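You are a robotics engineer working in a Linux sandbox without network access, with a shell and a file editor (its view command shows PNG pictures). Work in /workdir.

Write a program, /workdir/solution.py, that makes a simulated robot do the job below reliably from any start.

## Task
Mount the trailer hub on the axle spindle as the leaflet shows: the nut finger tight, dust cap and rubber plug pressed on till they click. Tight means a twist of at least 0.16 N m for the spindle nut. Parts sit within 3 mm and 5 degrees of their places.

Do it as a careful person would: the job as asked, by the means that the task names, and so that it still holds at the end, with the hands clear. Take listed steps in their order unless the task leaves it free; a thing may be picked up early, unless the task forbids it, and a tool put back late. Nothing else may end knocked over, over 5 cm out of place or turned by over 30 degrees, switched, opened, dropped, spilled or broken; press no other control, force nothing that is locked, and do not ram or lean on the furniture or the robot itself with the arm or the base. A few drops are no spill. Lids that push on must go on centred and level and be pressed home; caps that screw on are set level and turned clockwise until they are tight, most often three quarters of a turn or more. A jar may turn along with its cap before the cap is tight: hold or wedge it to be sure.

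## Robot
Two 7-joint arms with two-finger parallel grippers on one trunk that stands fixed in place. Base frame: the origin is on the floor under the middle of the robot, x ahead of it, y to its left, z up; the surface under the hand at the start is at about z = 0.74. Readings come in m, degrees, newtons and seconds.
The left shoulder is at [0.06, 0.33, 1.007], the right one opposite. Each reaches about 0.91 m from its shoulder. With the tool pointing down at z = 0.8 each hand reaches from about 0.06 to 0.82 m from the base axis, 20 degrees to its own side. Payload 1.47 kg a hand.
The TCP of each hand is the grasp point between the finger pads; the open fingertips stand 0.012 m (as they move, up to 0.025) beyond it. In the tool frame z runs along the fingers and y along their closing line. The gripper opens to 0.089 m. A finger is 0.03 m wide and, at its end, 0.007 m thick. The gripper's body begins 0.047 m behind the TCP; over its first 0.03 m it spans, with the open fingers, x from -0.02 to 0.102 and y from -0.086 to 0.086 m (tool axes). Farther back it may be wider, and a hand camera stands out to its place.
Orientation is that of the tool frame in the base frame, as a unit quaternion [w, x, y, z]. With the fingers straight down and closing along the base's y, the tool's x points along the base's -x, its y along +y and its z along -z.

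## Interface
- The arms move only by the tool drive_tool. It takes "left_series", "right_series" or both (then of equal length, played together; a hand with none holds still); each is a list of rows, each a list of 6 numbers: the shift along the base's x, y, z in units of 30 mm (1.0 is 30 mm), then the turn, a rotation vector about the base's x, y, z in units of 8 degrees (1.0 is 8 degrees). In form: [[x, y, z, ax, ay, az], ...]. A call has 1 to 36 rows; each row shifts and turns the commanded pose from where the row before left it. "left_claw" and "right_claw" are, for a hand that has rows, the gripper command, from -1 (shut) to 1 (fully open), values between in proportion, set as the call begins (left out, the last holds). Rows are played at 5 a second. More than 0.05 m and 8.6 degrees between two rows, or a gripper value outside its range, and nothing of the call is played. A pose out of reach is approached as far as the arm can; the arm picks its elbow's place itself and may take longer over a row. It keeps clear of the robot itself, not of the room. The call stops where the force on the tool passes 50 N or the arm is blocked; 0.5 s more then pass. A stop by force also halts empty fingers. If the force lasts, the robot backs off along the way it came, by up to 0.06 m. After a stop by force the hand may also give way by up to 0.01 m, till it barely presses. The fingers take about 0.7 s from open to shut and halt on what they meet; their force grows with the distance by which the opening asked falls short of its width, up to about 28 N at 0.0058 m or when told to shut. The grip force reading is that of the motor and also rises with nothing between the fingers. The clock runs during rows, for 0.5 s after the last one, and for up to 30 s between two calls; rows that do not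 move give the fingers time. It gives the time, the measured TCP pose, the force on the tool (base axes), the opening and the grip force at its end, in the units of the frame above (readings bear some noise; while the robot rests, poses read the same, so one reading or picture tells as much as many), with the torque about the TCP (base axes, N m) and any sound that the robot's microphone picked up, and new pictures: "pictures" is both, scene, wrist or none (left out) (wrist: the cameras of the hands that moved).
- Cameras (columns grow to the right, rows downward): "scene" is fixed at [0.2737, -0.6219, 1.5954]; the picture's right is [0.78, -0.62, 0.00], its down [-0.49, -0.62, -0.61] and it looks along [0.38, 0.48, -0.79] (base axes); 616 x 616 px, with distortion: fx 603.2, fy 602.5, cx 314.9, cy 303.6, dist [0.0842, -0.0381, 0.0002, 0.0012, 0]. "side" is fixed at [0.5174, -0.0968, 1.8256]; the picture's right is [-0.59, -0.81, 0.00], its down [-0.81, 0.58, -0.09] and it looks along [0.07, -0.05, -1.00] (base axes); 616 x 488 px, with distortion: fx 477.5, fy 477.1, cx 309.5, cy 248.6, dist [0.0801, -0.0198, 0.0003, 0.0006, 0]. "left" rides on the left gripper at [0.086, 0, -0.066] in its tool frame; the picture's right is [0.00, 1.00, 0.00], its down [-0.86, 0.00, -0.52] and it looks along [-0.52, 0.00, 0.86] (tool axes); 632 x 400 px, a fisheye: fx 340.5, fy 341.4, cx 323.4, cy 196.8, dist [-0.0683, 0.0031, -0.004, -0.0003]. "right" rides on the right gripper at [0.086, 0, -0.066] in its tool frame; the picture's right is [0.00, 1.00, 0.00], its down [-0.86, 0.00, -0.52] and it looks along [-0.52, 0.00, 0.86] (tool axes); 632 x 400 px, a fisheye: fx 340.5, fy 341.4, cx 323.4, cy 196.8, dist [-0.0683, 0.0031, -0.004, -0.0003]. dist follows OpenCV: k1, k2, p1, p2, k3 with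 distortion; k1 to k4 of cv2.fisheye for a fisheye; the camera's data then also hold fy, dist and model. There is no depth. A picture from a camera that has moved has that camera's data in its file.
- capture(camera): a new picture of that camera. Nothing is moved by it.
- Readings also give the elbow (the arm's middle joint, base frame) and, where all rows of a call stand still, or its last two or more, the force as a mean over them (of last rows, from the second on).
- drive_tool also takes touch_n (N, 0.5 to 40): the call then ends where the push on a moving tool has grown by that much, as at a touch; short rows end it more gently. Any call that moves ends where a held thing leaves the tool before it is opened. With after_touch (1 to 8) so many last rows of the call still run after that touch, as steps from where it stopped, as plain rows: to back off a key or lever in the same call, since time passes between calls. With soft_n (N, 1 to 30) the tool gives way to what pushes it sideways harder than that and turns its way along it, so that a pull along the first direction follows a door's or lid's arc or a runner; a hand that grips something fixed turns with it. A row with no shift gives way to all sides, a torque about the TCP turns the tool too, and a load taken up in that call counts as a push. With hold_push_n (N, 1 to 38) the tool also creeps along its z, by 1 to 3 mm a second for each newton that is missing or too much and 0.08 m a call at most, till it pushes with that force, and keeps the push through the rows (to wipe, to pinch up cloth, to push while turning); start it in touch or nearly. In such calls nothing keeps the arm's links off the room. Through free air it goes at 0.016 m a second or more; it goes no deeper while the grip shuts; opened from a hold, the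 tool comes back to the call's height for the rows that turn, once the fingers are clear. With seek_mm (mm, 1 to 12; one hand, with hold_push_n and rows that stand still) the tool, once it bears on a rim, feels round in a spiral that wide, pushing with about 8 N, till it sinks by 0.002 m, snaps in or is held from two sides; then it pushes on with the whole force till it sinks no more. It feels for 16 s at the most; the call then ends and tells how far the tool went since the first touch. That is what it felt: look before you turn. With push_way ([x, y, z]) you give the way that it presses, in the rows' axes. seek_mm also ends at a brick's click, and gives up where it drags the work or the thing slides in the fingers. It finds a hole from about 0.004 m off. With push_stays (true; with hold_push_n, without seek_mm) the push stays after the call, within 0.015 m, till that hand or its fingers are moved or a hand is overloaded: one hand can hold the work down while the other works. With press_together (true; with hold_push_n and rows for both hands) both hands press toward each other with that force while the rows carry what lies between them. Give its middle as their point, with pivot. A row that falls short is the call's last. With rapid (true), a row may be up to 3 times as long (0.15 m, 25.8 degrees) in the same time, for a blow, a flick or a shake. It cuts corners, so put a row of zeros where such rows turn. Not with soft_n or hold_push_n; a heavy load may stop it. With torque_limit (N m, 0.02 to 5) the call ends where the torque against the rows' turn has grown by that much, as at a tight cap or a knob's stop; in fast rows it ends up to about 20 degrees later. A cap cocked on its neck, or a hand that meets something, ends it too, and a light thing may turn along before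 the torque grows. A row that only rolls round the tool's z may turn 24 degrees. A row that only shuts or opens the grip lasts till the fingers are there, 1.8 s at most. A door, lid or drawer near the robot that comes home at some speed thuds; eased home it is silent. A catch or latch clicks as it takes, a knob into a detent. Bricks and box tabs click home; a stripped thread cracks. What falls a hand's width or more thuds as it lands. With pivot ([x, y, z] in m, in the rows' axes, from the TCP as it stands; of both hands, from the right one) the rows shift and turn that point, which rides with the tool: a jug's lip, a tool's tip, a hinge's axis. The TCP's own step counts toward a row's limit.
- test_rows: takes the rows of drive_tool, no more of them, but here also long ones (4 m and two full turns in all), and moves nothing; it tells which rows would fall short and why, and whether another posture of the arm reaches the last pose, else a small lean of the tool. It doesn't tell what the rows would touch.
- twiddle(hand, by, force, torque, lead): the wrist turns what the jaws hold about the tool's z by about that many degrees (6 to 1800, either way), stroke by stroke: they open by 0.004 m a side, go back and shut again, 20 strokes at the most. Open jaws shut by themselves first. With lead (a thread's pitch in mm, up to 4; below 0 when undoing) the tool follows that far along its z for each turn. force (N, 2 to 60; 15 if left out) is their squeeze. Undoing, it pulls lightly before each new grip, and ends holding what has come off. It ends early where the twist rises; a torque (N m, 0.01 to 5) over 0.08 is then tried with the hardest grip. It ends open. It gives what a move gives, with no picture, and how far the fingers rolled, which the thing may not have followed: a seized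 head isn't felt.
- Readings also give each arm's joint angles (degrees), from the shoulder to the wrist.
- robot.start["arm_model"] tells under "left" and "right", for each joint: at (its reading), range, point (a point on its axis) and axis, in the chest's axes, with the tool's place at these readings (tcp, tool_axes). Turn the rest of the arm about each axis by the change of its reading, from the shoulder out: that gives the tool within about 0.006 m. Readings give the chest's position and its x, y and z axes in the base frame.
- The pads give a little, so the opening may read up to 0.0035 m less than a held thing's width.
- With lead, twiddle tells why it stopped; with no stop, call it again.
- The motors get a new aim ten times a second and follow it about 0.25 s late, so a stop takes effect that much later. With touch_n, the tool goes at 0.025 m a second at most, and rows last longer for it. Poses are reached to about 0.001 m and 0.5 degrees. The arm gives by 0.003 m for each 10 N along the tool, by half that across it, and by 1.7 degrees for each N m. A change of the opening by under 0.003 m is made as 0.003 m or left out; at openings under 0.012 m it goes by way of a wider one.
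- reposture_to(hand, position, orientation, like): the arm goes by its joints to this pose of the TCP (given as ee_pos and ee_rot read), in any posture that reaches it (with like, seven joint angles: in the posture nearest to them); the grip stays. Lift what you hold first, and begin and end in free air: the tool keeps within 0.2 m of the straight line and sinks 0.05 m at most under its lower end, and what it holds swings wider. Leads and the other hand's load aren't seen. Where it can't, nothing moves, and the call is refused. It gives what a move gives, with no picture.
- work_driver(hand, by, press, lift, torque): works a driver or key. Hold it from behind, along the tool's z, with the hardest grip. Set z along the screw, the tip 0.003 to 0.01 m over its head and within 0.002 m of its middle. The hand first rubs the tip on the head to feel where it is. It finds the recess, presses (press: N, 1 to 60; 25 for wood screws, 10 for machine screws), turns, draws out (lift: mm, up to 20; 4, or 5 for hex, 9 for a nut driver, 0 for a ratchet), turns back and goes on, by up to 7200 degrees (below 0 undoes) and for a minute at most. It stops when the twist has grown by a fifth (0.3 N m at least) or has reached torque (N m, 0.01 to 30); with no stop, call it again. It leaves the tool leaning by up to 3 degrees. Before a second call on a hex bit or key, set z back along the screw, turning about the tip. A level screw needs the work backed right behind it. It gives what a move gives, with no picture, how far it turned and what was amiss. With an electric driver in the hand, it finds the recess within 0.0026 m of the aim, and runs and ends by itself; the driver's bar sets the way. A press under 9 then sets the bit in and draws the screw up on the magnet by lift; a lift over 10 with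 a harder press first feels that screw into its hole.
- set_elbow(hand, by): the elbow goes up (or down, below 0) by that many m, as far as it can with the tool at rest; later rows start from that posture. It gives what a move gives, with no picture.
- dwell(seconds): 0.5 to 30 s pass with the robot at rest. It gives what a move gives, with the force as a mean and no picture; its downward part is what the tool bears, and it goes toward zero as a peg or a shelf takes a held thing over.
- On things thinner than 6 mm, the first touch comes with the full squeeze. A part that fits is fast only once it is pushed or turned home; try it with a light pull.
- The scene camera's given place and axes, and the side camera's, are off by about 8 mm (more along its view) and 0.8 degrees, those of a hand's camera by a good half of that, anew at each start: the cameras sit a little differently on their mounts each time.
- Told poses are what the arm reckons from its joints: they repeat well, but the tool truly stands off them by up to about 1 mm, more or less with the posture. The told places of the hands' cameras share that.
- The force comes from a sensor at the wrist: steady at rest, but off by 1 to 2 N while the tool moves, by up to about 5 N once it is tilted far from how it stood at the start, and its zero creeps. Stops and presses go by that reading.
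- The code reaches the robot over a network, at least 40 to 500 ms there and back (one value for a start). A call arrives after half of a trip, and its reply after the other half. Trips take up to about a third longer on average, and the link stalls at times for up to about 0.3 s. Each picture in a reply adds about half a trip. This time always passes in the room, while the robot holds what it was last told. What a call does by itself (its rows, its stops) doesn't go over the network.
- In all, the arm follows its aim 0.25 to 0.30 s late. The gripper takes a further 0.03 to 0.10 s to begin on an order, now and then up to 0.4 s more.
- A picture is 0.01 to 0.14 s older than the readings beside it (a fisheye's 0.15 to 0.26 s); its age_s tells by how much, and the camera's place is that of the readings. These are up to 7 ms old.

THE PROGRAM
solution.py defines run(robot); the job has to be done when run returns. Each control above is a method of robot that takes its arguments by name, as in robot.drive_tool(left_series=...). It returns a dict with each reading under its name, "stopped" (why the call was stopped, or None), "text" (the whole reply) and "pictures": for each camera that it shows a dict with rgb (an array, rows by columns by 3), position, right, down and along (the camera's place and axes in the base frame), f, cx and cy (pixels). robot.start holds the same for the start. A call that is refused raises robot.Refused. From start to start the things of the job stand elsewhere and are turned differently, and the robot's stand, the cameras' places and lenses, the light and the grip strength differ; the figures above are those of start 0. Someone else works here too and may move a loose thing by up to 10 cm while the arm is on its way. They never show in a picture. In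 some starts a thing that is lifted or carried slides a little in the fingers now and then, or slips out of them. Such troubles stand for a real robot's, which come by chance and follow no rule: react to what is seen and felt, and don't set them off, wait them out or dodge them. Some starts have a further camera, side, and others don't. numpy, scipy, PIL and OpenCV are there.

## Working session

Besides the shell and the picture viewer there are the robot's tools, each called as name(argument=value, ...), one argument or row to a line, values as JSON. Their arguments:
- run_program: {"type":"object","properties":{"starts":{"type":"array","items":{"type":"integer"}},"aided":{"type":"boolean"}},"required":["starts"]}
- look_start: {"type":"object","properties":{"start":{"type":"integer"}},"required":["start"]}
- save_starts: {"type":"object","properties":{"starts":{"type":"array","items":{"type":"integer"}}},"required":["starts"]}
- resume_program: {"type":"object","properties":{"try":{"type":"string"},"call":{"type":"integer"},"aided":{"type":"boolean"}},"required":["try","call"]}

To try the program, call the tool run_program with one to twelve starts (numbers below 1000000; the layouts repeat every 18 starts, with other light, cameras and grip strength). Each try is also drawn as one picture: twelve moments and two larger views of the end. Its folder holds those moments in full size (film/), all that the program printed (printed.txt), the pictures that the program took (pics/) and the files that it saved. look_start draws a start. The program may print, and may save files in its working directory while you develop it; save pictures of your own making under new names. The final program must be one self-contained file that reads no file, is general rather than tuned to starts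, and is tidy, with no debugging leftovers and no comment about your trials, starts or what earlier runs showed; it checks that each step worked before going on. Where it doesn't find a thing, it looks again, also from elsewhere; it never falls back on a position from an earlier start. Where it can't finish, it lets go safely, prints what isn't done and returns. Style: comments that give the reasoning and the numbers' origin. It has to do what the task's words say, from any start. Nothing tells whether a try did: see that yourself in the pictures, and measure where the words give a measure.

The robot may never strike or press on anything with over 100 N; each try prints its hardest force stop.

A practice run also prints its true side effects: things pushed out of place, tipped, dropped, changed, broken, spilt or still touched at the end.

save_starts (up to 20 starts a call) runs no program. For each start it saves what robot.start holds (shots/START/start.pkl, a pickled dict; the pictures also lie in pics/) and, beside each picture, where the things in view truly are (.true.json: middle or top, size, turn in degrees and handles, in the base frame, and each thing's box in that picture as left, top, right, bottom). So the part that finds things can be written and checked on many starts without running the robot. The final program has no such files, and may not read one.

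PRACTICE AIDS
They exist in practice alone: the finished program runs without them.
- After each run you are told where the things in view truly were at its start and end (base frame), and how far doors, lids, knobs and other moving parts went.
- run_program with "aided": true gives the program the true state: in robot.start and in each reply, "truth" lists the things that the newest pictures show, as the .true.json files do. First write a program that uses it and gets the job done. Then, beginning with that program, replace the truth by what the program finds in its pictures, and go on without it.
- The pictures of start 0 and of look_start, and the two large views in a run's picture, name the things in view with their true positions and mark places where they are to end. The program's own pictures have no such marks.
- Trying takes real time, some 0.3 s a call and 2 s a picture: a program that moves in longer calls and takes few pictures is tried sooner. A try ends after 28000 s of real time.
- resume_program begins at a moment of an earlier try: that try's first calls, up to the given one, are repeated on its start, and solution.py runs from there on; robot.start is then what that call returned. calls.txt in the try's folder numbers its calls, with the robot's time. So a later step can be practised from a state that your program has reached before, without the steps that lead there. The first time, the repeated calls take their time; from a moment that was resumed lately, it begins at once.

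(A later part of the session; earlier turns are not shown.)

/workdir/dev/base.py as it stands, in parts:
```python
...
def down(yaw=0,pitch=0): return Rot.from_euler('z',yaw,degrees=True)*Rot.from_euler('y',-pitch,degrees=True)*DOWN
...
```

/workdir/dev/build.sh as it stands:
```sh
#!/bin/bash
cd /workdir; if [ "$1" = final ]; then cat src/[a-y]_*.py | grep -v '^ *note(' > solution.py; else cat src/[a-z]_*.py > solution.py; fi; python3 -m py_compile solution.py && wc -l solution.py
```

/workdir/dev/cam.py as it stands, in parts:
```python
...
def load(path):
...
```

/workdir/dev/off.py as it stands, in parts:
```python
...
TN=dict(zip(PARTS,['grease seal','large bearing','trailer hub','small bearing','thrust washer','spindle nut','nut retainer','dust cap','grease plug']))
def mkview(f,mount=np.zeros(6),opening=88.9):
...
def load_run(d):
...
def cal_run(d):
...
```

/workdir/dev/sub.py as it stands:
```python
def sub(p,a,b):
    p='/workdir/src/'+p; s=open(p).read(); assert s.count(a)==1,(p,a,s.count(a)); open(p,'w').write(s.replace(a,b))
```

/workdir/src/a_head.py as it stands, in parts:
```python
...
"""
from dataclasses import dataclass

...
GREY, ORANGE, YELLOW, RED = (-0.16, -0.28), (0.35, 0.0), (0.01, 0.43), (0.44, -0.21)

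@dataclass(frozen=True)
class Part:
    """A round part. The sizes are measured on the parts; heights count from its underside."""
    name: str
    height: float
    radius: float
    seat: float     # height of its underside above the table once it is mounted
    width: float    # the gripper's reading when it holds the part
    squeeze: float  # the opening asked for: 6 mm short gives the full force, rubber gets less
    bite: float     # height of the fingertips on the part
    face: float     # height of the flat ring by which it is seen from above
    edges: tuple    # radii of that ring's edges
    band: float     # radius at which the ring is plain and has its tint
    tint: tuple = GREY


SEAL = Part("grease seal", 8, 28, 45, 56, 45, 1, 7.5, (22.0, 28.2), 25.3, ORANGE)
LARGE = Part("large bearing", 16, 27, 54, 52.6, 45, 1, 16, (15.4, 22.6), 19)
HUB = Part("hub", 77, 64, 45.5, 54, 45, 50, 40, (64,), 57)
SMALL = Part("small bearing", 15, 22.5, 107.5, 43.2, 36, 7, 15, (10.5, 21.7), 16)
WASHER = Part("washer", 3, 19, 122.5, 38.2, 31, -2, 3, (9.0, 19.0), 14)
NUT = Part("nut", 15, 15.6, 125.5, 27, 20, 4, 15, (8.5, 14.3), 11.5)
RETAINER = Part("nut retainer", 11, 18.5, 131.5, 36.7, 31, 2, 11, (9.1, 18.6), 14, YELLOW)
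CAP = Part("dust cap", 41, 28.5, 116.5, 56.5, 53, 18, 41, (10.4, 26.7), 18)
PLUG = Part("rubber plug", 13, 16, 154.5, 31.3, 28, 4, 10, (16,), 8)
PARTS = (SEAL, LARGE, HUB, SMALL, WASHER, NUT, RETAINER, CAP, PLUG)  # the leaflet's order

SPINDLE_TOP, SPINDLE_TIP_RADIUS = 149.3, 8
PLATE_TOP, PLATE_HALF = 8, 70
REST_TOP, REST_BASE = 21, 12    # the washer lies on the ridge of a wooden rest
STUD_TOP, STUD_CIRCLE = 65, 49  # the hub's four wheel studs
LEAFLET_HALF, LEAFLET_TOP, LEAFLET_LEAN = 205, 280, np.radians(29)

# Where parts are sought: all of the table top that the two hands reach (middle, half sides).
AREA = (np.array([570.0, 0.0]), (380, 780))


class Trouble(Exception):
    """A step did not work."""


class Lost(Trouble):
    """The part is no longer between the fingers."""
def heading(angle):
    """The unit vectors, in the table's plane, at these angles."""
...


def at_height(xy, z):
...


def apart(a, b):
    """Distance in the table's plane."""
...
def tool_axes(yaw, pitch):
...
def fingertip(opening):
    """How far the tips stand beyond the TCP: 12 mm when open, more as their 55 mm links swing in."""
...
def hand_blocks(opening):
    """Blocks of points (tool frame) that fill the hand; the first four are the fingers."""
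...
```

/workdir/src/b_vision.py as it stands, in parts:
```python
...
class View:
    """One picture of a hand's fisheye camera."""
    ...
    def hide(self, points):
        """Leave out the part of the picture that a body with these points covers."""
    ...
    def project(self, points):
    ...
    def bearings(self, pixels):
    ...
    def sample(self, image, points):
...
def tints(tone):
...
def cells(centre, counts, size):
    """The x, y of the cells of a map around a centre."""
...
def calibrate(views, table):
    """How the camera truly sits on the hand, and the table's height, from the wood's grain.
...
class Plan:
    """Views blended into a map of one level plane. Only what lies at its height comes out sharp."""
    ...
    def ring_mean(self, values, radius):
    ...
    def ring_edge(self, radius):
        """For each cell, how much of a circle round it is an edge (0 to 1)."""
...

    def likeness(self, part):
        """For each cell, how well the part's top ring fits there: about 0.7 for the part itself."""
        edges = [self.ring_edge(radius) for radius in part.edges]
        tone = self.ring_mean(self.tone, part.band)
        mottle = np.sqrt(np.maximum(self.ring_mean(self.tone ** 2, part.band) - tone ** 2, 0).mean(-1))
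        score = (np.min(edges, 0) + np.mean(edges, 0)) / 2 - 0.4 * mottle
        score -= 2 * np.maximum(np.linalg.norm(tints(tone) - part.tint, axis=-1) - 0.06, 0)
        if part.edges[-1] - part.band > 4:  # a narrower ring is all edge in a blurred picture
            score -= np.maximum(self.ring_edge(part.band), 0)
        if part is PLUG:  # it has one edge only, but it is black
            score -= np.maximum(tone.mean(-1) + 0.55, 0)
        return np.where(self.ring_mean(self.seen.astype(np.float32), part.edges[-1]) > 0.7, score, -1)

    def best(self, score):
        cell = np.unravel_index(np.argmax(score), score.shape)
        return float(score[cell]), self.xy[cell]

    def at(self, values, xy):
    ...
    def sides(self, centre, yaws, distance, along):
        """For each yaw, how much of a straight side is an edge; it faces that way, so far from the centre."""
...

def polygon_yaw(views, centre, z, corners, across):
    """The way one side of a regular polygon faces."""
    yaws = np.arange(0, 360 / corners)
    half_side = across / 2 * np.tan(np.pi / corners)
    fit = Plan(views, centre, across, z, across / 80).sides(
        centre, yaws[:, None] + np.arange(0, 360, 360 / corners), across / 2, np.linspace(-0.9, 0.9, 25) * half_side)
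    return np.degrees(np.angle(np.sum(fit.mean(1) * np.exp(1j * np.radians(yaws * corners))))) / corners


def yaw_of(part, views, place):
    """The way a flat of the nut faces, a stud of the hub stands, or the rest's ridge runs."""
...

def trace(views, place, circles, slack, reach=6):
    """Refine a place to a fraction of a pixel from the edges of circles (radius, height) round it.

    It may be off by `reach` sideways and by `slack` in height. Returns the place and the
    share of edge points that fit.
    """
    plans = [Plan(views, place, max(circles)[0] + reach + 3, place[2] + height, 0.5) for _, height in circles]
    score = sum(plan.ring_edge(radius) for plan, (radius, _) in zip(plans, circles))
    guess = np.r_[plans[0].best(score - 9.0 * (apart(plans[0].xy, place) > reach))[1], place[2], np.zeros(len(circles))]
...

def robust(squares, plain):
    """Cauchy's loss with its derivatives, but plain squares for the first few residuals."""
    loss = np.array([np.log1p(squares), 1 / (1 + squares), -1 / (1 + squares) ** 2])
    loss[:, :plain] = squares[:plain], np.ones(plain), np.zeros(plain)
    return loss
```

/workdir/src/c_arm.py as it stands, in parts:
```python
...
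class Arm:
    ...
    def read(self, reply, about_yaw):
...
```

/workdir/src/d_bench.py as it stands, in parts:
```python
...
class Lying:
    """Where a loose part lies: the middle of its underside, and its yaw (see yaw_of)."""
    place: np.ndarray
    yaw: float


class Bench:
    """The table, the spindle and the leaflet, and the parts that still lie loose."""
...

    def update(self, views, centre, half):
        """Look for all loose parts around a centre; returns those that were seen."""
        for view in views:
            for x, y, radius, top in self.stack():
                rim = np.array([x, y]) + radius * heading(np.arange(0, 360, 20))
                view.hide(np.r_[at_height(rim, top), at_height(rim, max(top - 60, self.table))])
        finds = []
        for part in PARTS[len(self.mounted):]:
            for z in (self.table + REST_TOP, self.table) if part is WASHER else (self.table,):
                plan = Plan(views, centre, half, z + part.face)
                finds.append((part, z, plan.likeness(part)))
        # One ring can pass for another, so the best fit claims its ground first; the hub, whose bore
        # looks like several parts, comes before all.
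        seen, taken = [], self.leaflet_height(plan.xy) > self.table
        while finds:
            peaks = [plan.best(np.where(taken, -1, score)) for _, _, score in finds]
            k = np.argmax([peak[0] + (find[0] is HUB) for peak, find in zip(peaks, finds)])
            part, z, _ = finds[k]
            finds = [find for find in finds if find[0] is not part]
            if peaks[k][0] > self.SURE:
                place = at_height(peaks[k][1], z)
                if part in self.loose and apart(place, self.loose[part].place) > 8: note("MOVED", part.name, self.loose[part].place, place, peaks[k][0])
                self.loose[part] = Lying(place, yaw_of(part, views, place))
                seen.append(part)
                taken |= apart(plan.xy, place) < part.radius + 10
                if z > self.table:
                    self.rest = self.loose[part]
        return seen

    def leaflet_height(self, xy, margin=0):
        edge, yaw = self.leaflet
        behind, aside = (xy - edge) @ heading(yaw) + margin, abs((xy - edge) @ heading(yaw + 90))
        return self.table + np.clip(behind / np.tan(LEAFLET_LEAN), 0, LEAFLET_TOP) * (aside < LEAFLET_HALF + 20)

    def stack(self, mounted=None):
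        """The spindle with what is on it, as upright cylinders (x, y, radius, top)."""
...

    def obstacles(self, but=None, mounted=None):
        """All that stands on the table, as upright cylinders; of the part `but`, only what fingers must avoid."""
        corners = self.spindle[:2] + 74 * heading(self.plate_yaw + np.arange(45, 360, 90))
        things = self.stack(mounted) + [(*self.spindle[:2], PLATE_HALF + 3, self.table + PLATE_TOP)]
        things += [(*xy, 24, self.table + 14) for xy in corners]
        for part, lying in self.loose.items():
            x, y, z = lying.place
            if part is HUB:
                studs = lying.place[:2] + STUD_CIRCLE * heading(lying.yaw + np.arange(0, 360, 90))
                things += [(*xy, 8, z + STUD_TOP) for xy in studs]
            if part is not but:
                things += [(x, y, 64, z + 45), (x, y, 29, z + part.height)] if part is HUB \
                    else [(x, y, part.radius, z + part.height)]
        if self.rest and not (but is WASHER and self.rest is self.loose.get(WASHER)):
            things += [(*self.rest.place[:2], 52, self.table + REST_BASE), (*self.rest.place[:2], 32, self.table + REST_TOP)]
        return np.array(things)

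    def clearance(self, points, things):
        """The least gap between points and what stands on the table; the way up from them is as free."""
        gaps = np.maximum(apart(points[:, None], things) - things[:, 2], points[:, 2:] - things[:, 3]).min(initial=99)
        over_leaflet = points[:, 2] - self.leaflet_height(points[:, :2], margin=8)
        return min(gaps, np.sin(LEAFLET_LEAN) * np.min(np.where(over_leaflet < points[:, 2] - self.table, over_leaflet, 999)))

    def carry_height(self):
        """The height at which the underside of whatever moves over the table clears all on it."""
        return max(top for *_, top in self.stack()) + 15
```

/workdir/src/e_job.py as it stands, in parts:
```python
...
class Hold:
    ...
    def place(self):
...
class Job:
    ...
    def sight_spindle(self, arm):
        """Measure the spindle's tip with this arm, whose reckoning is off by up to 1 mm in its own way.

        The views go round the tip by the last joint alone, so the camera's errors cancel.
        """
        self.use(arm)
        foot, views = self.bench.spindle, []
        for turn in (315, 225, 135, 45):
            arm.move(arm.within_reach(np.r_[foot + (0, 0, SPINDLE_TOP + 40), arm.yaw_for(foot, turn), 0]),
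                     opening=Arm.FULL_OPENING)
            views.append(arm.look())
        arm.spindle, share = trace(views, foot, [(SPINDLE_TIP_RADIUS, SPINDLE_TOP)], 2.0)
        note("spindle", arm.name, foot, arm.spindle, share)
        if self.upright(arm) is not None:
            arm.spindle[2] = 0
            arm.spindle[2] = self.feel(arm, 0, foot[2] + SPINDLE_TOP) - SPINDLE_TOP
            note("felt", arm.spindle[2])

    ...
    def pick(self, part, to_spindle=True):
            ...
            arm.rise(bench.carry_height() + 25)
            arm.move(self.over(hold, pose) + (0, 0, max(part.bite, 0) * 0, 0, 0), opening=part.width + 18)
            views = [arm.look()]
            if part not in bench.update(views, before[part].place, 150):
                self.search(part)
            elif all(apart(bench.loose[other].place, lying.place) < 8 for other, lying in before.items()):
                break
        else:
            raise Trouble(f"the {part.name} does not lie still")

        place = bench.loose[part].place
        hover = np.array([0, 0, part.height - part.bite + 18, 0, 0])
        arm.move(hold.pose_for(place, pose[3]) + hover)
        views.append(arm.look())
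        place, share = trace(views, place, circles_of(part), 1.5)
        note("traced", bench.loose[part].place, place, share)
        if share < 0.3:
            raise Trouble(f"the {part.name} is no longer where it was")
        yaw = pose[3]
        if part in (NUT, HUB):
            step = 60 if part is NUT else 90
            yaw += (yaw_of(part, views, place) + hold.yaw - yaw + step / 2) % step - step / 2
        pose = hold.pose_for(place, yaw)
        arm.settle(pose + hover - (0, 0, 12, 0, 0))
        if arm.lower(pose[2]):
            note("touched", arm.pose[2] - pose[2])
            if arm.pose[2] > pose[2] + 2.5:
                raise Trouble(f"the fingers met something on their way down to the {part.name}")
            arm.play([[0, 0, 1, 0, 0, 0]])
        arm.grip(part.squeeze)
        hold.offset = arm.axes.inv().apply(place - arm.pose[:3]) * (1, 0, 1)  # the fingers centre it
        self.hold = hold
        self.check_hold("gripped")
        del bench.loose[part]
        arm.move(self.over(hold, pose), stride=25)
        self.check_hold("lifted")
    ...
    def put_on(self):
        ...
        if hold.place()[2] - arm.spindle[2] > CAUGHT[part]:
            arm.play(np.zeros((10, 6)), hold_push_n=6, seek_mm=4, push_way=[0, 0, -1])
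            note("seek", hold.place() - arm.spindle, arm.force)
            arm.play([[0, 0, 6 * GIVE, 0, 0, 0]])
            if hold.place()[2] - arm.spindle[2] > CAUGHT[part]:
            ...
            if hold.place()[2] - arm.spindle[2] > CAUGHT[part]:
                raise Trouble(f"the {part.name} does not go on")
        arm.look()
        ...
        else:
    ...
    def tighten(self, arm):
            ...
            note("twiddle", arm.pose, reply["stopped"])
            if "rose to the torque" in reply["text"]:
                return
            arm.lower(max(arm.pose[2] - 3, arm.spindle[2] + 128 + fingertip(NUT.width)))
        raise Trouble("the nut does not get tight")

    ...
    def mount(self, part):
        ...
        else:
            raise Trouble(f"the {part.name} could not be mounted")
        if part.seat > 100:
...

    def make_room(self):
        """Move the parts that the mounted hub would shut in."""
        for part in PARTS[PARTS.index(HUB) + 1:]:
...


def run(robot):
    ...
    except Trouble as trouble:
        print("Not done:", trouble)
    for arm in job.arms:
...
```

View /workdir/v/a.png

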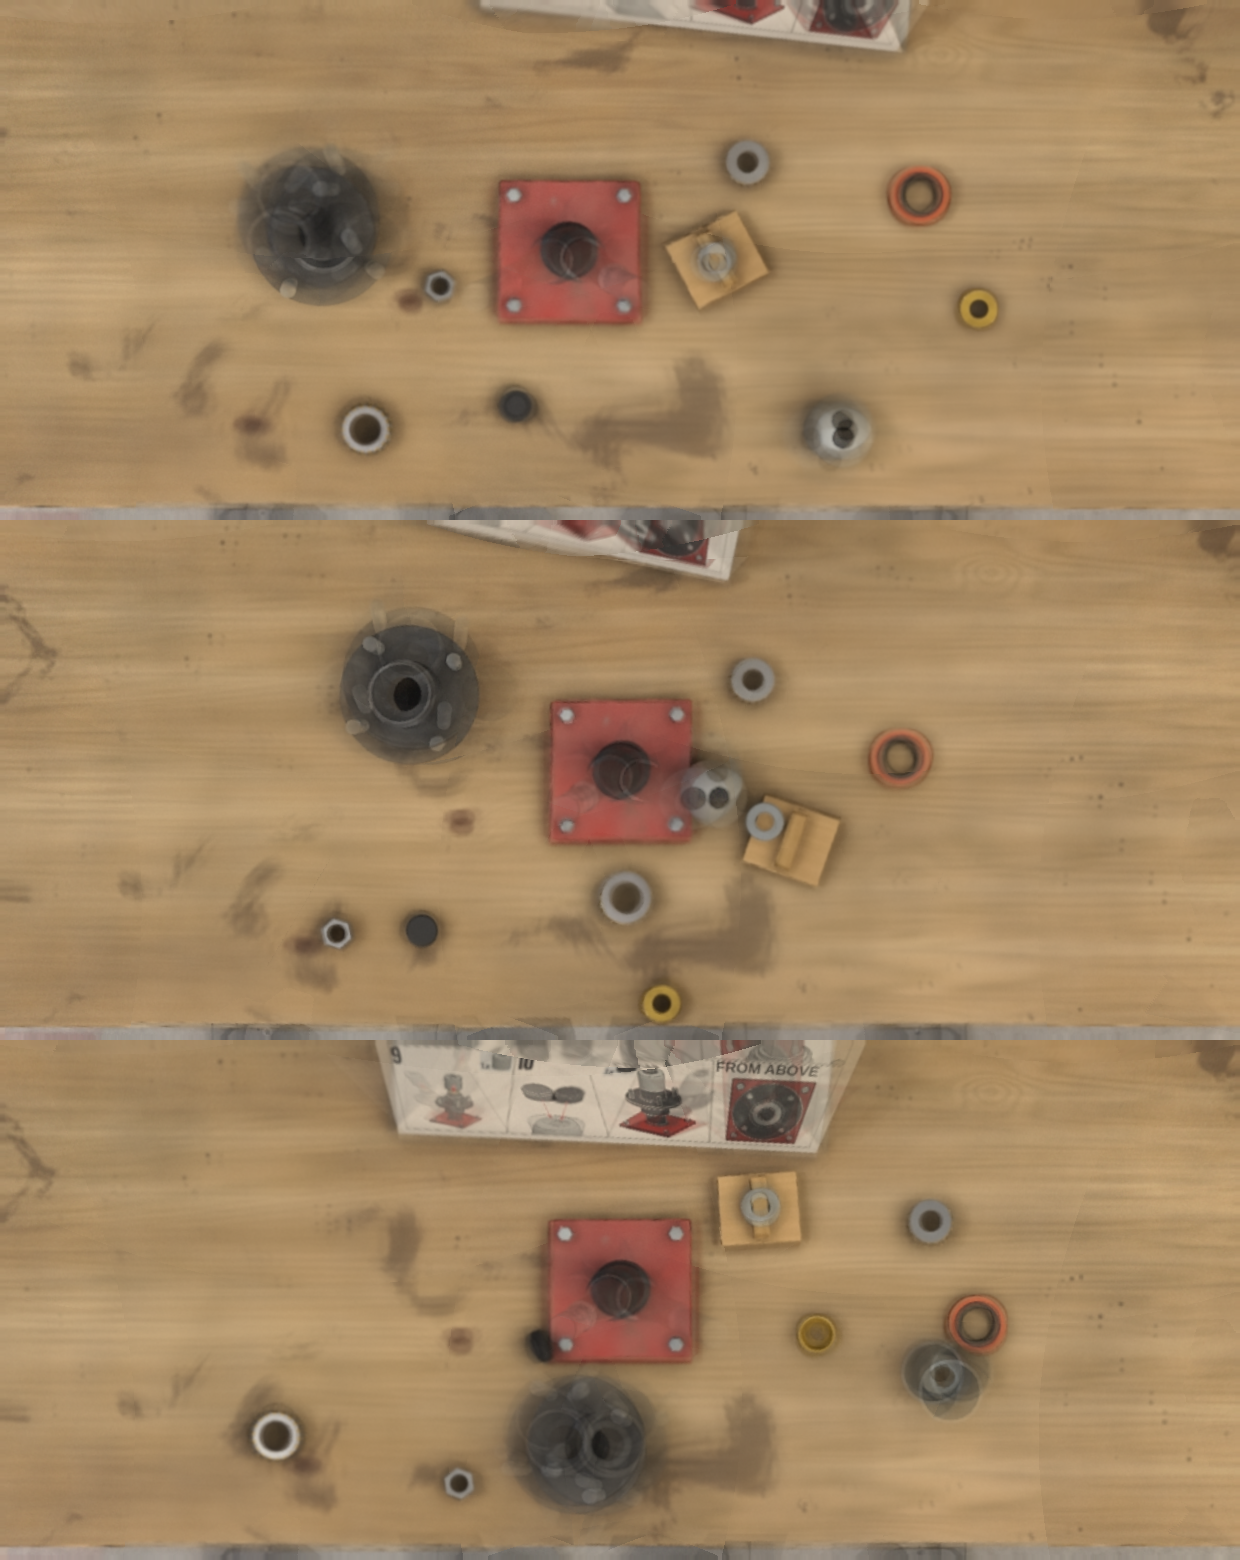

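```bash
cd /workdir; cat >> dev/off.py <<'EOF'
def endviews(s,run='018'):
    d=f'/workdir/runs/{run}_start{s}'; M,T=pickle.load(open(d+'/end.pkl','rb'))
    fs=sorted([f for f in glob.glob(d+'/pics/*.png') if 'scene' not in f and 'side' not in f],key=lambda f:int(f.split('/')[-1].split('_')[0]))[-16:]
    return [mkview(f,M[0 if 'right' in f else 1]) for f in fs]
def toimg(p): return np.clip(np.exp(p.tone)*(170,140,100),0,255).astype(np.uint8)
def crop(v,c,half=42,n=200):
    u=v.project(np.array(c,float)); k=half*v.focal[0]/np.linalg.norm(c-v.place)
    return cv2.resize(cv2.getRectSubPix(v.rgb,(int(2*k),int(2*k)),tuple(map(float,u))),(n,n),interpolation=cv2.INTER_CUBIC)
def nearviews(V,c,k):
    c=np.array(c,float); ok=[v for v in V if v.sample(v.valid,c.reshape(1,1,3))[0,0]>0.5]
    return sorted(ok,key=lambda v:np.linalg.norm(v.place-c))[:k]
EOF
cat > /tmp/p2.py <<'EOF'
note=lambda *a:None
exec(open('/workdir/dev/off.py').read())
rows=[]
V={s:endviews(s) for s in (127,128,129,130,132)}
for s,c in ((128,(604,-411,748)),(129,(456,-253,748)),(130,(482,-36,756)),(132,(566,-227,751)),(128,(684,-131,781)),(128,(679,103,753))):
    r=[crop(v,c) for v in nearviews(V[s],c,4)]
    p=Plan(V[s],c,42,c[2],0.42); r.append(toimg(p)[:200,:200]); r+= [np.zeros_like(r[0])]*(5-len(r)); rows.append(np.concatenate(r,1))
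cv2.imwrite('/workdir/v/a.png',np.concatenate(rows)[...,::-1])
EOF
python3 /tmp/p2.py
```

```text
(no output)
```

View /workdir/v/a.png

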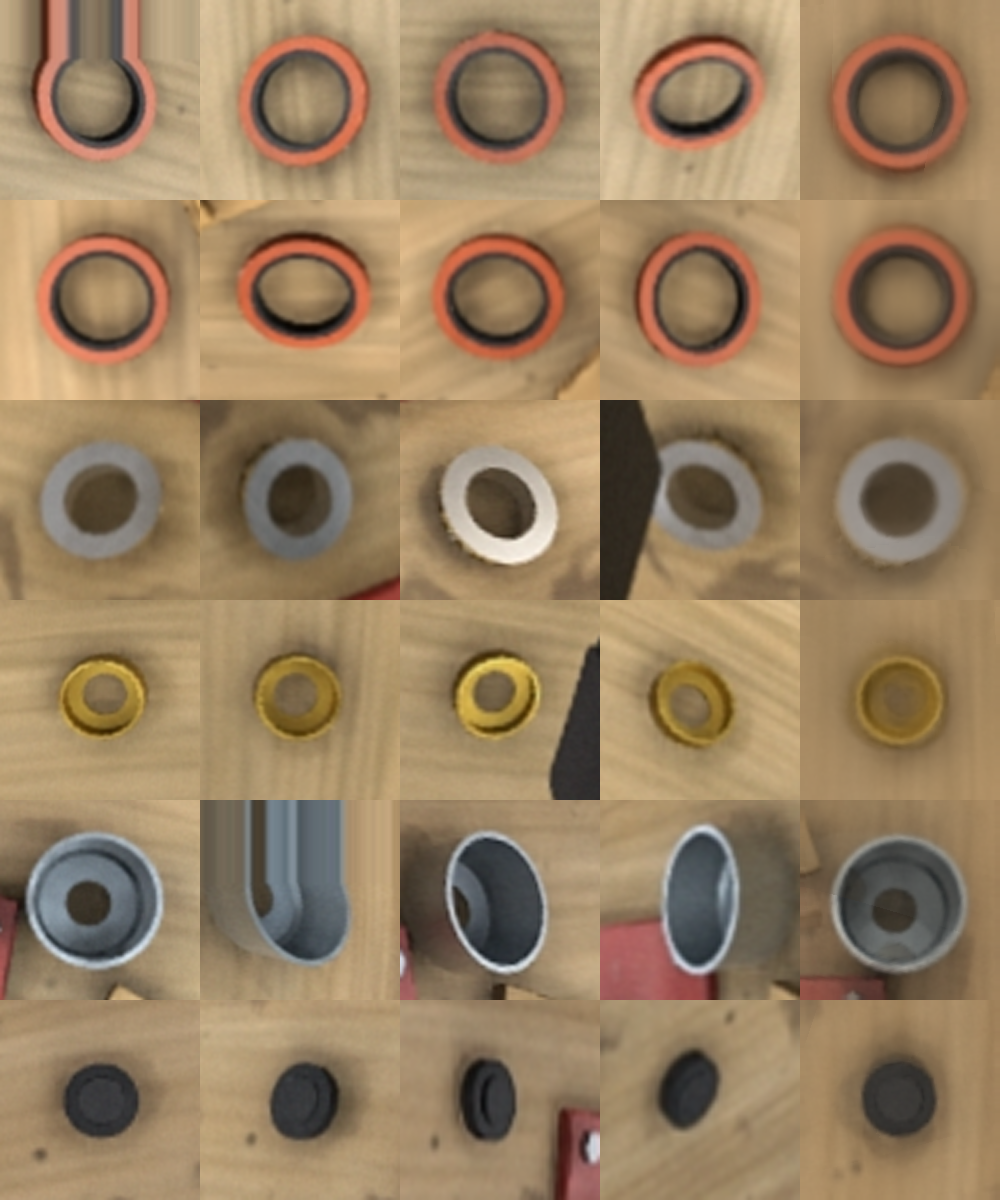

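```bash
cd /workdir; cp -r src src_v1; python3 - <<'EOF'
import re
a=open('src/a_head.py').read()
i=a.index('@dataclass(frozen=True)'); j=a.index('SPINDLE_TOP, SPINDLE_TIP')
a=a[:i]+'''@dataclass(frozen=True)
class Part:
    """A round part. The sizes are measured on the parts; heights count from its underside."""
    name: str
    height: float
    radius: float
    seat: float     # height of its underside above the table once it is mounted
    width: float    # the gripper's reading when it holds the part
    squeeze: float  # the opening asked for: 6 mm short gives the full force, rubber gets less
    bite: float     # height of the fingertips on the part
    circles: tuple  # (radius, height) of the edges by which it is seen from above
    band: float     # radius at which it is plain and has its tint, at the first circle's height
    tint: tuple = GREY


SEAL = Part("grease seal", 8, 28, 45, 56, 45, 1, ((22.0, 7.5), (28.2, 7.5)), 25.3, ORANGE)
LARGE = Part("large bearing", 16, 27, 54, 52.6, 45, 1, ((15.4, 16), (22.6, 16)), 19)
HUB = Part("hub", 77, 64, 46, 55.6, 45, 50, ((64, 40), (22.8, 77)), 57)
SMALL = Part("small bearing", 15, 22.5, 108, 43.2, 36, 7, ((10.5, 15), (21.7, 15)), 16)
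WASHER = Part("washer", 3, 19, 123, 38.2, 31, -2, ((9.0, 3), (19.0, 3)), 14)
NUT = Part("nut", 15, 15.6, 126.5, 27, 20, 4, ((8.5, 15), (14.3, 15)), 11.5)
RETAINER = Part("nut retainer", 11, 18.5, 132.5, 36.7, 31, 2, ((9.1, 11), (18.6, 11)), 14, YELLOW)
CAP = Part("dust cap", 41, 28.5, 117, 56.5, 53, 18, ((10.4, 41), (26.7, 41)), 18)
PLUG = Part("rubber plug", 13, 16, 155, 31.3, 28, 4, ((16, 12.5),), 10)
PARTS = (SEAL, LARGE, HUB, SMALL, WASHER, NUT, RETAINER, CAP, PLUG)  # the leaflet's order

'''+a[j:]
open('src/a_head.py','w').write(a)
b=open('src/b_vision.py').read()
i=b.index('def trace('); j=b.index('def robust(')
b=b[:i]+'''@dataclass
class Fit:
    """Where a part's circles were found."""
    place: np.ndarray
    axis: np.ndarray
    circles: list  # with the radii as they appear: blur shifts an edge evenly all round
    share: float   # of the points on the circles, those that lie on an edge


def trace(views, place, circles, sink=0.05, lean=0.05, blur=1.0, reach=6):
    """Refine a place to a fraction of a pixel from the edges of circles round it.

    It may be off by `reach` sideways, by about `sink` in height and `lean` degrees in
    tilt, and the radii by about `blur`.
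    """
    plans = [Plan(views, place, max(circles)[0] + reach + 3, place[2] + height, 0.5) for _, height in circles]
    score = sum(plan.ring_edge(radius) for plan, (radius, _) in zip(plans, circles))
    start = plans[0].best(score - 9.0 * (apart(plans[0].xy, place) > reach))[1]
    guess = first = np.r_[start, place[2], 0, 0, [radius for radius, _ in circles]]
    doubt = np.r_[9, 9, sink, lean, lean, [blur] * len(circles)]
    spokes, offsets = heading(np.arange(0, 360, 6)), np.arange(-2.4, 2.5, 0.1)

    def frame(x):
        return Rotation.from_rotvec([x[3], x[4], 0], degrees=True).as_matrix()

    def misfit(x):
        gaps = []
        for view, rays, k in marks:
            eye, rays = (view.place - x[:3]) @ frame(x), rays @ view.axes @ frame(x)
            gaps.append(apart(eye + rays * (circles[k][1] - eye[2]) / rays[:, 2:], (0, 0)) - x[5 + k])
        return np.concatenate([0.5 * (x - first) / doubt, *gaps])

    for _ in range(3):
        marks = []
        for view in views:
            for k, (_, height) in enumerate(circles):
                points = guess[:3] + at_height((guess[5 + k] + offsets)[:, None, None] * spokes, height) @ frame(guess).T
                strip = cv2.GaussianBlur(view.sample(view.rgb.astype(np.float32), points), (1, 0), 0.1, sigmaY=2.5)
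                slope = np.linalg.norm(np.gradient(strip, 0.1, axis=0), axis=-1)
                step = np.argmax(slope * np.cos(offsets / 2.2)[:, None], 0), np.arange(len(spokes))
                sure = (slope[step] > 6) & (abs(offsets[step[0]]) < 2) & (view.sample(view.valid, points)[step] > 0.5)
                if sure.any():
                    marks.append((view, view.bearings(view.project(points[step][sure])), k))
        fit = least_squares(misfit, guess, loss=lambda z: robust(z, len(first)), f_scale=0.25)
        guess = fit.x
    share = np.sum(abs(fit.fun[len(first):]) < 0.5) / (len(views) * len(circles) * len(spokes))
    return Fit(guess[:3], frame(guess)[:, 2], [(r, h) for r, (_, h) in zip(guess[5:], circles)], share)


'''+b[j:]
open('src/b_vision.py','w').write(b)
EOF
cat > /tmp/b2.py <<'EOF'
note=lambda *a:None
exec(open('/workdir/dev/off.py').read())
import io,contextlib,os,collections
R_=collections.defaultdict(list)
for s in (126,127,129,130,131,132,133,134):
    d=f'/workdir/runs/016_start{s}'
    if not os.path.exists(f'/tmp/M016_{s}.pkl'):
        with contextlib.redirect_stdout(io.StringIO()): pickle.dump(cal_run(d)[2],open(f'/tmp/M016_{s}.pkl','wb'))
    M=pickle.load(open(f'/tmp/M016_{s}.pkl','rb')); calls,P=load_run(d); last=None
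    for i,(n,name,who,kw,r) in enumerate(calls):
        if name!='capture': last=r; lastwho=who; continue
        h=kw['camera']
        if h=='scene' or not ('check_hold' in who or (who[1]=='put_on' and lastwho[1]=='lower')): continue
        tcp=1000*np.array(last[h+'_ee_pos']); R=Rotation.from_quat(np.roll(last[h+'_ee_rot'],-1))
        t=min(r['truth'],key=lambda t:np.linalg.norm(1000*np.array(t['centre'])-tcp)); part=[p for p in PARTS if TN[p]==t['name']][0]
        if part is SEAL: continue
        c=1000*np.array(t['centre']); v=mkview(P[n],M[h],1000*last[h+'_grip_width'])
        if lastwho[1]=='grip':
            circ=part.circles[:1] if part is NUT else part.circles
            f=trace([v],c-(0,0,part.height/2),circ); off=R.inv().apply(f.place-tcp); circ=f.circles; t0=R.inv().apply(c-tcp); R0=R
            R_[part.name+' give'].append([a[0]-b[0] for a,b in zip(circ,part.circles)]); continue
        p=tcp+R.apply(off); f=trace([v],p,circ,3,4,0.05); g=trace([v],p,circ,blur=0.3)
        dm=R.inv().apply(f.place+f.axis*part.height/2-p-(0,0,part.height/2)); dg=R.inv().apply(g.place-p); dt=R.inv().apply(c-tcp)-t0; tilt=np.degrees(np.arccos(f.axis[2]))
        R_[part.name].append(np.r_[dm-dt,tilt-t['tilt'],f.share,dg-dt])
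        if abs(dt).max()>1.9 or t['tilt']>1 or abs(dm).max()>2 or tilt>2.5: print(s,n,lastwho[1],part.name,'true',dt.round(1),t['tilt'],'fit',dm.round(1),round(tilt,1),round(f.share,2),'fixed',dg.round(1),round(g.share,2))
for k,v in R_.items(): print(k,len(v),np.mean(v,0),np.std(v,0))
EOF
python3 /tmp/b2.py > /tmp/o.txt; grep -v rubber /tmp/o.txt | head -70; grep -c rubber /tmp/o.txt; grep ^rubber /tmp/o.txt
```

```text
126 133 move large bearing true [-0.1  0.4  5.9] 1 fit [0.7 0.2 5.7] 0.7 0.86 fixed [6.5 0.2 0. ] 0.87
126 139 lower large bearing true [1.5 1.  8.5] 11 fit [1.3 0.6 1.8] 2.2 0.4 fixed [3.1 0.2 0. ] 0.39
126 160 move hub true [-2.5 -0.5  4.2] 0 fit [-0.6 -0.4  2.7] 1.3 0.51 fixed [3.7 1.1 0.6] 0.28
126 214 move small bearing true [0.3 0.5 0.7] 4 fit [ 0.1  0.3 -0.3] 3.7 0.73 fixed [-0.3 -0.1  0. ] 0.61
126 219 lower small bearing true [-0.7  0.9  1.6] 5 fit [-0.5  0.   0.4] 3.6 0.59 fixed [ 0.2 -0.6  0. ] 0.49
126 249 lower washer true [-0.6 -0.   0.1] 5 fit [ 1.1 -0.6 -1.2] 2.5 0.45 fixed [ 0.4 -0.6  0. ] 0.38
127 157 lower small bearing true [-1.  -0.2  0. ] 4 fit [ 0.8 -0.3  0.2] 1.7 0.52 fixed [ 1.2 -0.  -0. ] 0.47
127 219 lower nut true [0.1 0.3 0.2] 0 fit [-3.  -0.4  2.4] 0.3 0.67 fixed [-0.6 -0.4  0. ] 0.7
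130 190 lower washer true [ 0.9  0.7 -0. ] 1 fit [ 1.9  0.4 -1.9] 3.0 0.46 fixed [ 0.6  0.4 -0. ] 0.42
131 107 lower large bearing true [-0.4  0.8  6. ] 1 fit [-0.5  0.2  4.6] 4.1 0.47 fixed [4.8 0.5 0. ] 0.4
131 187 lower washer true [-0.5  0.8 -0. ] 8 fit [0.4 0.1 0.4] 3.0 0.37 fixed [-0.  -0.2 -0. ] 0.36
133 142 move hub true [ 0.4 -0.3  0.4] 2 fit [-0.6  0.3 -1. ] 0.7 0.52 fixed [-2.2  0.1 -0. ] 0.41
134 96 move large bearing true [-0.3 -0.4  4.5] 1 fit [0.4 0.1 4.2] 0.6 0.82 fixed [4.4 0.2 0.8] 0.79
134 98 move large bearing true [-0.5  0.1  4.4] 0 fit [0.2 0.1 4.1] 0.2 0.79 fixed [4.2 0.2 0.8] 0.79
134 103 lower large bearing true [ 0.2 -0.   5.8] 12 fit [-0.6  0.2  1.6] 0.6 0.44 fixed [1.2 0.2 0.2] 0.47
large bearing give 9 [ 0.42 -0.71] [0.09 0.17]
large bearing 24 [ 0.37 -0.14 -0.54 -0.44  0.76  1.19 -0.13 -1.27] [0.56 0.41 1.58 3.   0.15 1.95 0.42 2.62]
hub give 11 [0.19 0.21] [0.4  0.19]
hub 28 [ 0.21  0.08 -0.31 -0.07  0.61  0.06  0.11 -0.3 ] [0.64 0.63 0.72 0.5  0.06 1.4  0.68 0.88]
small bearing give 7 [ 0.22 -0.48] [0.06 0.19]
small bearing 19 [ 0.22 -0.44 -0.79  0.08  0.69  0.02 -0.48 -0.56] [0.96 0.45 0.73 0.82 0.1  0.77 0.51 0.41]
washer give 6 [ 0.21 -0.63] [0.06 0.15]
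washer 18 [ 0.47 -0.05 -0.92  0.11  0.59  0.1  -0.05 -0.5 ] [0.7  0.48 0.48 1.59 0.11 0.66 0.51 0.35]
nut give 6 [0.59] [0.04]
nut 16 [ 0.11  0.   -0.55  0.44  0.86  0.08  0.01 -0.52] [1.18 0.39 0.98 0.62 0.11 0.49 0.39 0.36]
nut retainer give 6 [ 0.38 -0.62] [0.07 0.14]
nut retainer 23 [ 0.17 -0.12 -0.72  0.4   0.67 -0.07 -0.09 -0.46] [0.77 0.55 0.42 0.34 0.07 0.7  0.55 0.35]
dust cap give 6 [0.29 0.1 ] [0.1  0.38]
dust cap 13 [ 0.17 -0.06 -0.51  0.38  0.62  0.02  0.02 -0.41] [0.56 0.51 0.37 0.3  0.01 0.52 0.53 0.34]
13
rubber plug give 21 [-0.35] [0.12]
rubber plug 44 [-1.34 -0.02  0.99  0.91  0.51  0.06  0.01 -0.31] [0.81 0.47 0.63 0.86 0.05 0.59 0.43 0.4 ]
```

```bash
cd /workdir; python3 - <<'EOF'
import sys; sys.path.insert(0,'/workdir/dev')
from sub import sub
sub('a_head.py','from dataclasses import dataclass','from dataclasses import dataclass, replace')
sub('a_head.py','''PARTS = (SEAL, LARGE, HUB, SMALL, WASHER, NUT, RETAINER, CAP, PLUG)  # the leaflet's order
''','''PARTS = (SEAL, LARGE, HUB, SMALL, WASHER, NUT, RETAINER, CAP, PLUG)  # the leaflet's order

# A part that falls may land upside down. The washer and the nut are the same on both sides.
UPSIDE_DOWN = {
    LARGE: replace(LARGE, bite=4, circles=((15.4, 16), (25, 16)), band=20),
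    SMALL: replace(SMALL, bite=1, circles=((10.5, 15), (17.5, 15)), band=14),
    RETAINER: replace(RETAINER, circles=((18.6, 11), (9.1, 1.5))),
    CAP: replace(CAP, circles=((28.3, 41), (10.4, 1.5))),
    PLUG: replace(PLUG, width=20, squeeze=16.5, bite=8.7, circles=((10, 13), (16, 8)), band=5),  # held by its stem
}
''')
b=open('src/b_vision.py').read()
i=b.index('    def likeness('); j=b.index('    def best(')
b=b[:i]+b[j:]
b=b.replace('''def polygon_yaw(''','''def likeness(part, plan_at):
    """For each cell, how well the part fits there: about 0.7 for the part itself.

    plan_at(height) gives the plan at that height on the part.
    """
    edges = [plan_at(height).ring_edge(radius) for radius, height in part.circles]
    plan, outermost = plan_at(part.circles[0][1]), max(part.circles)[0]
    tone = plan.ring_mean(plan.tone, part.band)
    mottle = np.sqrt(np.maximum(plan.ring_mean(plan.tone ** 2, part.band) - tone ** 2, 0).mean(-1))
    score = (np.min(edges, 0) + np.mean(edges, 0)) / 2 - 0.4 * mottle
    score -= 2 * np.maximum(np.linalg.norm(tints(tone) - part.tint, axis=-1) - 0.06, 0)
    if outermost - part.band > 4:  # a narrower ring is all edge in a blurred picture
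        score -= np.maximum(plan.ring_edge(part.band), 0)
    if part.name == PLUG.name:  # it has few edges to tell it by, but it is black
        score -= np.maximum(tone.mean(-1) + 0.55, 0)
    return np.where(plan.ring_mean(plan.seen.astype(np.float32), outermost) > 0.7, score, -1)


def polygon_yaw(''')
open('src/b_vision.py','w').write(b)
EOF
cat > src/c_arm.py <<'EOF'
# ---------------------------------------------------------------- moving

class Arm:
    """One arm with its gripper and camera. Every move starts from the measured pose."""

    FULL_OPENING = 88.9
    WRIST_REACH = 644  # shoulder to wrist is 649 mm with the elbow straight
    TURNS = (40, 320)  # yaw from the arm's own bearing that the last joint's 175 degrees allow
    EASY = (30, -30, -20, 120, -15, 85, 0)  # joint angles with the elbow up and no joint near its end

    def __init__(self, robot, name):
        self.robot, self.name, self.side = robot, name, 1 if name == "left" else -1
        start = robot.start
        first_joint = start["arm_model"][name]["point"][0] @ np.array(start["chest axes"])
        self.shoulder = 1000 * (start["chest position"] + first_joint)
        self.mount = np.zeros(6)
        self.spindle = None  # the spindle's foot in this arm's own reckoning, if it reaches there
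        self.read(start)

    def read(self, reply):
        place = 1000 * np.array(reply[self.name + "_ee_pos"])
        self.axes = Rotation.from_quat(np.roll(reply[self.name + "_ee_rot"], -1))
        _, across, along = self.axes.as_matrix().T
        # Yaws a full turn apart are not the same to the last joint, so its angle picks the one.
        about = self.yaw_for(place, 180 + reply[self.name + "_joint angles"][6])
        yaw = about + (np.degrees(np.arctan2(-across[0], across[1])) - about + 180) % 360 - 180
        self.pose = np.r_[place, yaw, np.degrees(np.arctan2(along[:2] @ heading(yaw), -along[2]))]
        self.opening = 1000 * reply[self.name + "_grip_width"]
        self.grip_force = reply[self.name + "_grasp_force"]
        self.force = np.array(reply[self.name + "_contact_force"])
        self.text = reply["text"]

    def point(self, offset):
        """Where a point of the tool frame is now."""
        return self.pose[:3] + self.axes.apply(offset)

    def offset_of(self, point):
        return self.axes.inv().apply(point - self.pose[:3])

    def yaw_for(self, place, turn):
        """The yaw that is `turn` from the arm's bearing to a place; at 180 the last joint is centred."""
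        x, y = place[:2] - self.shoulder[:2]
        return np.degrees(np.arctan2(y, x)) + self.side * turn

    def turn_for(self, place, yaw):
        return (self.side * (yaw - self.yaw_for(place, 0))) % 360

    def spare_reach(self, pose):
        """The wrist lies 247 mm behind the TCP and 76 mm to the shoulder's side of the tool."""
        along = tool_axes(*pose[3:]).apply((0, 0, 1))
        back = self.shoulder - (pose[:3] - 247 * along)
        sideways = back - (back @ along) * along
        return self.WRIST_REACH - np.linalg.norm(back - 76 * sideways / np.linalg.norm(sideways))

    def within_reach(self, pose):
        """The pose, drawn toward the shoulder as far as need be."""
        pose = np.array(pose, float)
        while self.spare_reach(pose) < 0:
            pose[:2] -= 3 * heading(self.yaw_for(pose, 0))
        return pose

    def call(self, control, **arguments):
        """Use one of the robot's controls; returns why it was stopped, if it was."""
        try:
            reply = getattr(self.robot, control)(**arguments)
        except self.robot.Refused as refusal:
            raise Trouble(f"the {self.name} arm refuses: {refusal}") from refusal
        self.read(reply)
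        if "left the tool" in (reply["stopped"] or ""):
            raise Lost(f"a part slipped out of the {self.name} hand")
        return reply["stopped"]

    def play(self, rows, opening=None, **options):
        """Play rows of (shift, rotation vector). Only a stop that the options ask for is no trouble."""
        arguments = {self.name + "_series": (np.array(rows, float) / (30, 30, 30, 8, 8, 8)).tolist()}
        if opening is not None:
            arguments[self.name + "_claw"] = 2 * min(opening / self.FULL_OPENING, 1) - 1
        stop = self.call("drive_tool", **arguments, **options)
        if stop and not options:
            raise Trouble(f"the {self.name} arm was {stop}")
        return stop

    def move(self, goal, opening=None, stride=40):
        """Go in a straight line through free air."""
        goal = np.array(goal, float)
        for _ in range(5):
            gap = goal - self.pose
            count = int(max(np.linalg.norm(gap[:3]) / stride, np.hypot(*gap[3:]) / 7.5)) + 1
            path = np.linspace(self.pose, goal, count + 1)[:35]  # a call has 36 rows at the most
            axes = [self.axes] + [tool_axes(*pose[3:]) for pose in path[1:]]
            turns = [(b * a.inv()).as_rotvec(degrees=True) for a, b in zip(axes, axes[1:])]
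            self.play(np.r_[np.c_[np.diff(path[:, :3], axis=0), turns], np.zeros((2, 6))], opening)
            if np.abs(goal - self.pose).max() < 2:
                return
        raise Trouble(f"the {self.name} arm does not get to where it should")

    def swing(self, place, axes):
        """Go by the joints to any place and axes, high in free air."""
        stop = self.call("reposture_to", hand=self.name, position=(np.array(place) / 1000).tolist(),
                         orientation=np.roll(axes.as_quat(), 1).tolist(), like=list(self.EASY))
        if stop:
            raise Trouble(f"the {self.name} arm was {stop}")

    def settle(self, goal, offset=(0, 0, 0)):
        """Bring a point of the tool down onto a place, to within some tenths of a mm.

        The joints move in steps, which scatter the tool by about 0.3 mm. So the aim
        is put right by the mean of four readings on the way.
        """
        for k, z in enumerate(np.linspace(self.point(offset)[2], goal[2], 5)[1:], 1):
            shift = (at_height(goal, z) - self.point(offset)) / (k, k, 1)
            count = int(np.linalg.norm(shift) / 15) + 1
            self.play([np.r_[shift / count, 0, 0, 0]] * count)

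    def rise(self, z):
        """Go straight up to at least this height."""
        if self.pose[2] < z - 2:
            self.move(self.within_reach(np.r_[self.pose[:2], z, self.pose[3:]]), stride=25)

    def lower(self, depth, touch=5, stride=3):
        """Go straight down so far, or to a touch; says whether something was touched."""
        count = min(int(max(depth, 0) / stride) + 1, 36)
        return bool(self.play([[0, 0, -max(depth, 0) / count, 0, 0, 0]] * count, touch_n=touch))

    def grip(self, opening):
        self.play(np.zeros((2, 6)), opening)

    def look(self):
        view = View(self.robot.capture(camera=self.name)["pictures"][self.name], self.mount)
        for block in hand_blocks(self.opening)[:6]:
            view.hide(self.point(block))
        return view


@dataclass
class Hold:
    """How a part sits in a hand."""
    arm: Arm
    part: Part
    shape: Part         # the part as it is seen and gripped: itself, or upside down
    offset: np.ndarray  # the middle of its underside, in the tool frame
    pitch: float        # the part is level as long as the tool keeps this pitch
    yaw: float = 0.0    # the tool's yaw less the part's
    circles: list = None

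    def place(self):
        return self.arm.point(self.offset)

    def pose_for(self, place, yaw):
        return np.r_[place - tool_axes(yaw, self.pitch).apply(self.offset), yaw, self.pitch]

    def over(self, pose, z):
        """The pose above another at which the part and the fingertips are no lower than z."""
        under = tool_axes(*pose[3:]).apply(self.offset)[2] + min(self.shape.bite, 0)
        return np.r_[pose[:2], z - under, pose[3:]]

    def body(self):
        """Points (tool frame) that fill the hand and outline the part."""
        rim = self.shape.radius * heading(np.arange(0, 360, 15))
        return np.concatenate([*hand_blocks(self.shape.width),
                               self.offset + tool_axes(0, self.pitch).inv().apply(at_height(rim, 0))])

    def measure(self):
        """See that the part is in the fingers, and where: it may slide or tip in them."""
        arm, place, view = self.arm, self.place(), self.arm.look()
        if self.part is SEAL:  # too soft to tell by the grip's force, and no longer round
            plan = Plan([view], place, 24, place[2] + SEAL.height)
            orange = np.mean(np.linalg.norm(tints(plan.tone) - ORANGE, axis=-1) < 0.2)
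            note("orange", orange)
            if orange < 0.1:  # held, it fills a fifth of this square
                raise Trouble("the grease seal is not seen in the hand")
            return
        if arm.grip_force < 4:
            raise Lost(f"the {self.part.name} is not in the hand")
        if self.circles is None:  # it still lies where it lay, so its height is known
            fit = trace([view], place, self.shape.circles[:1 if self.part is NUT else 2])
            self.circles = fit.circles
        else:
            # One view tells height and tilt less well than a part keeps them, so only a clear change counts.
            fit = trace([view], place, self.circles, sink=3, lean=4, blur=0.05)
            lean = np.degrees(np.arcsin(fit.axis[:2] @ heading(arm.pose[3])))
            note("free", fit.place[2] - place[2], lean, fit.share)
            if abs(fit.place[2] - place[2]) < 2.2 and abs(lean) < 3:
                fit = trace([view], place, self.circles, blur=0.3)
            elif fit.share > 0.3 and self.part is not NUT:  # the nut is turned about the upright tool
                self.pitch = arm.pose[4] + lean
        note("held", self.part.name, arm.opening, arm.grip_force, arm.offset_of(fit.place) - self.offset, fit.share)
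        if fit.share < 0.25:
            raise Trouble(f"the {self.part.name} does not sit well in the hand")
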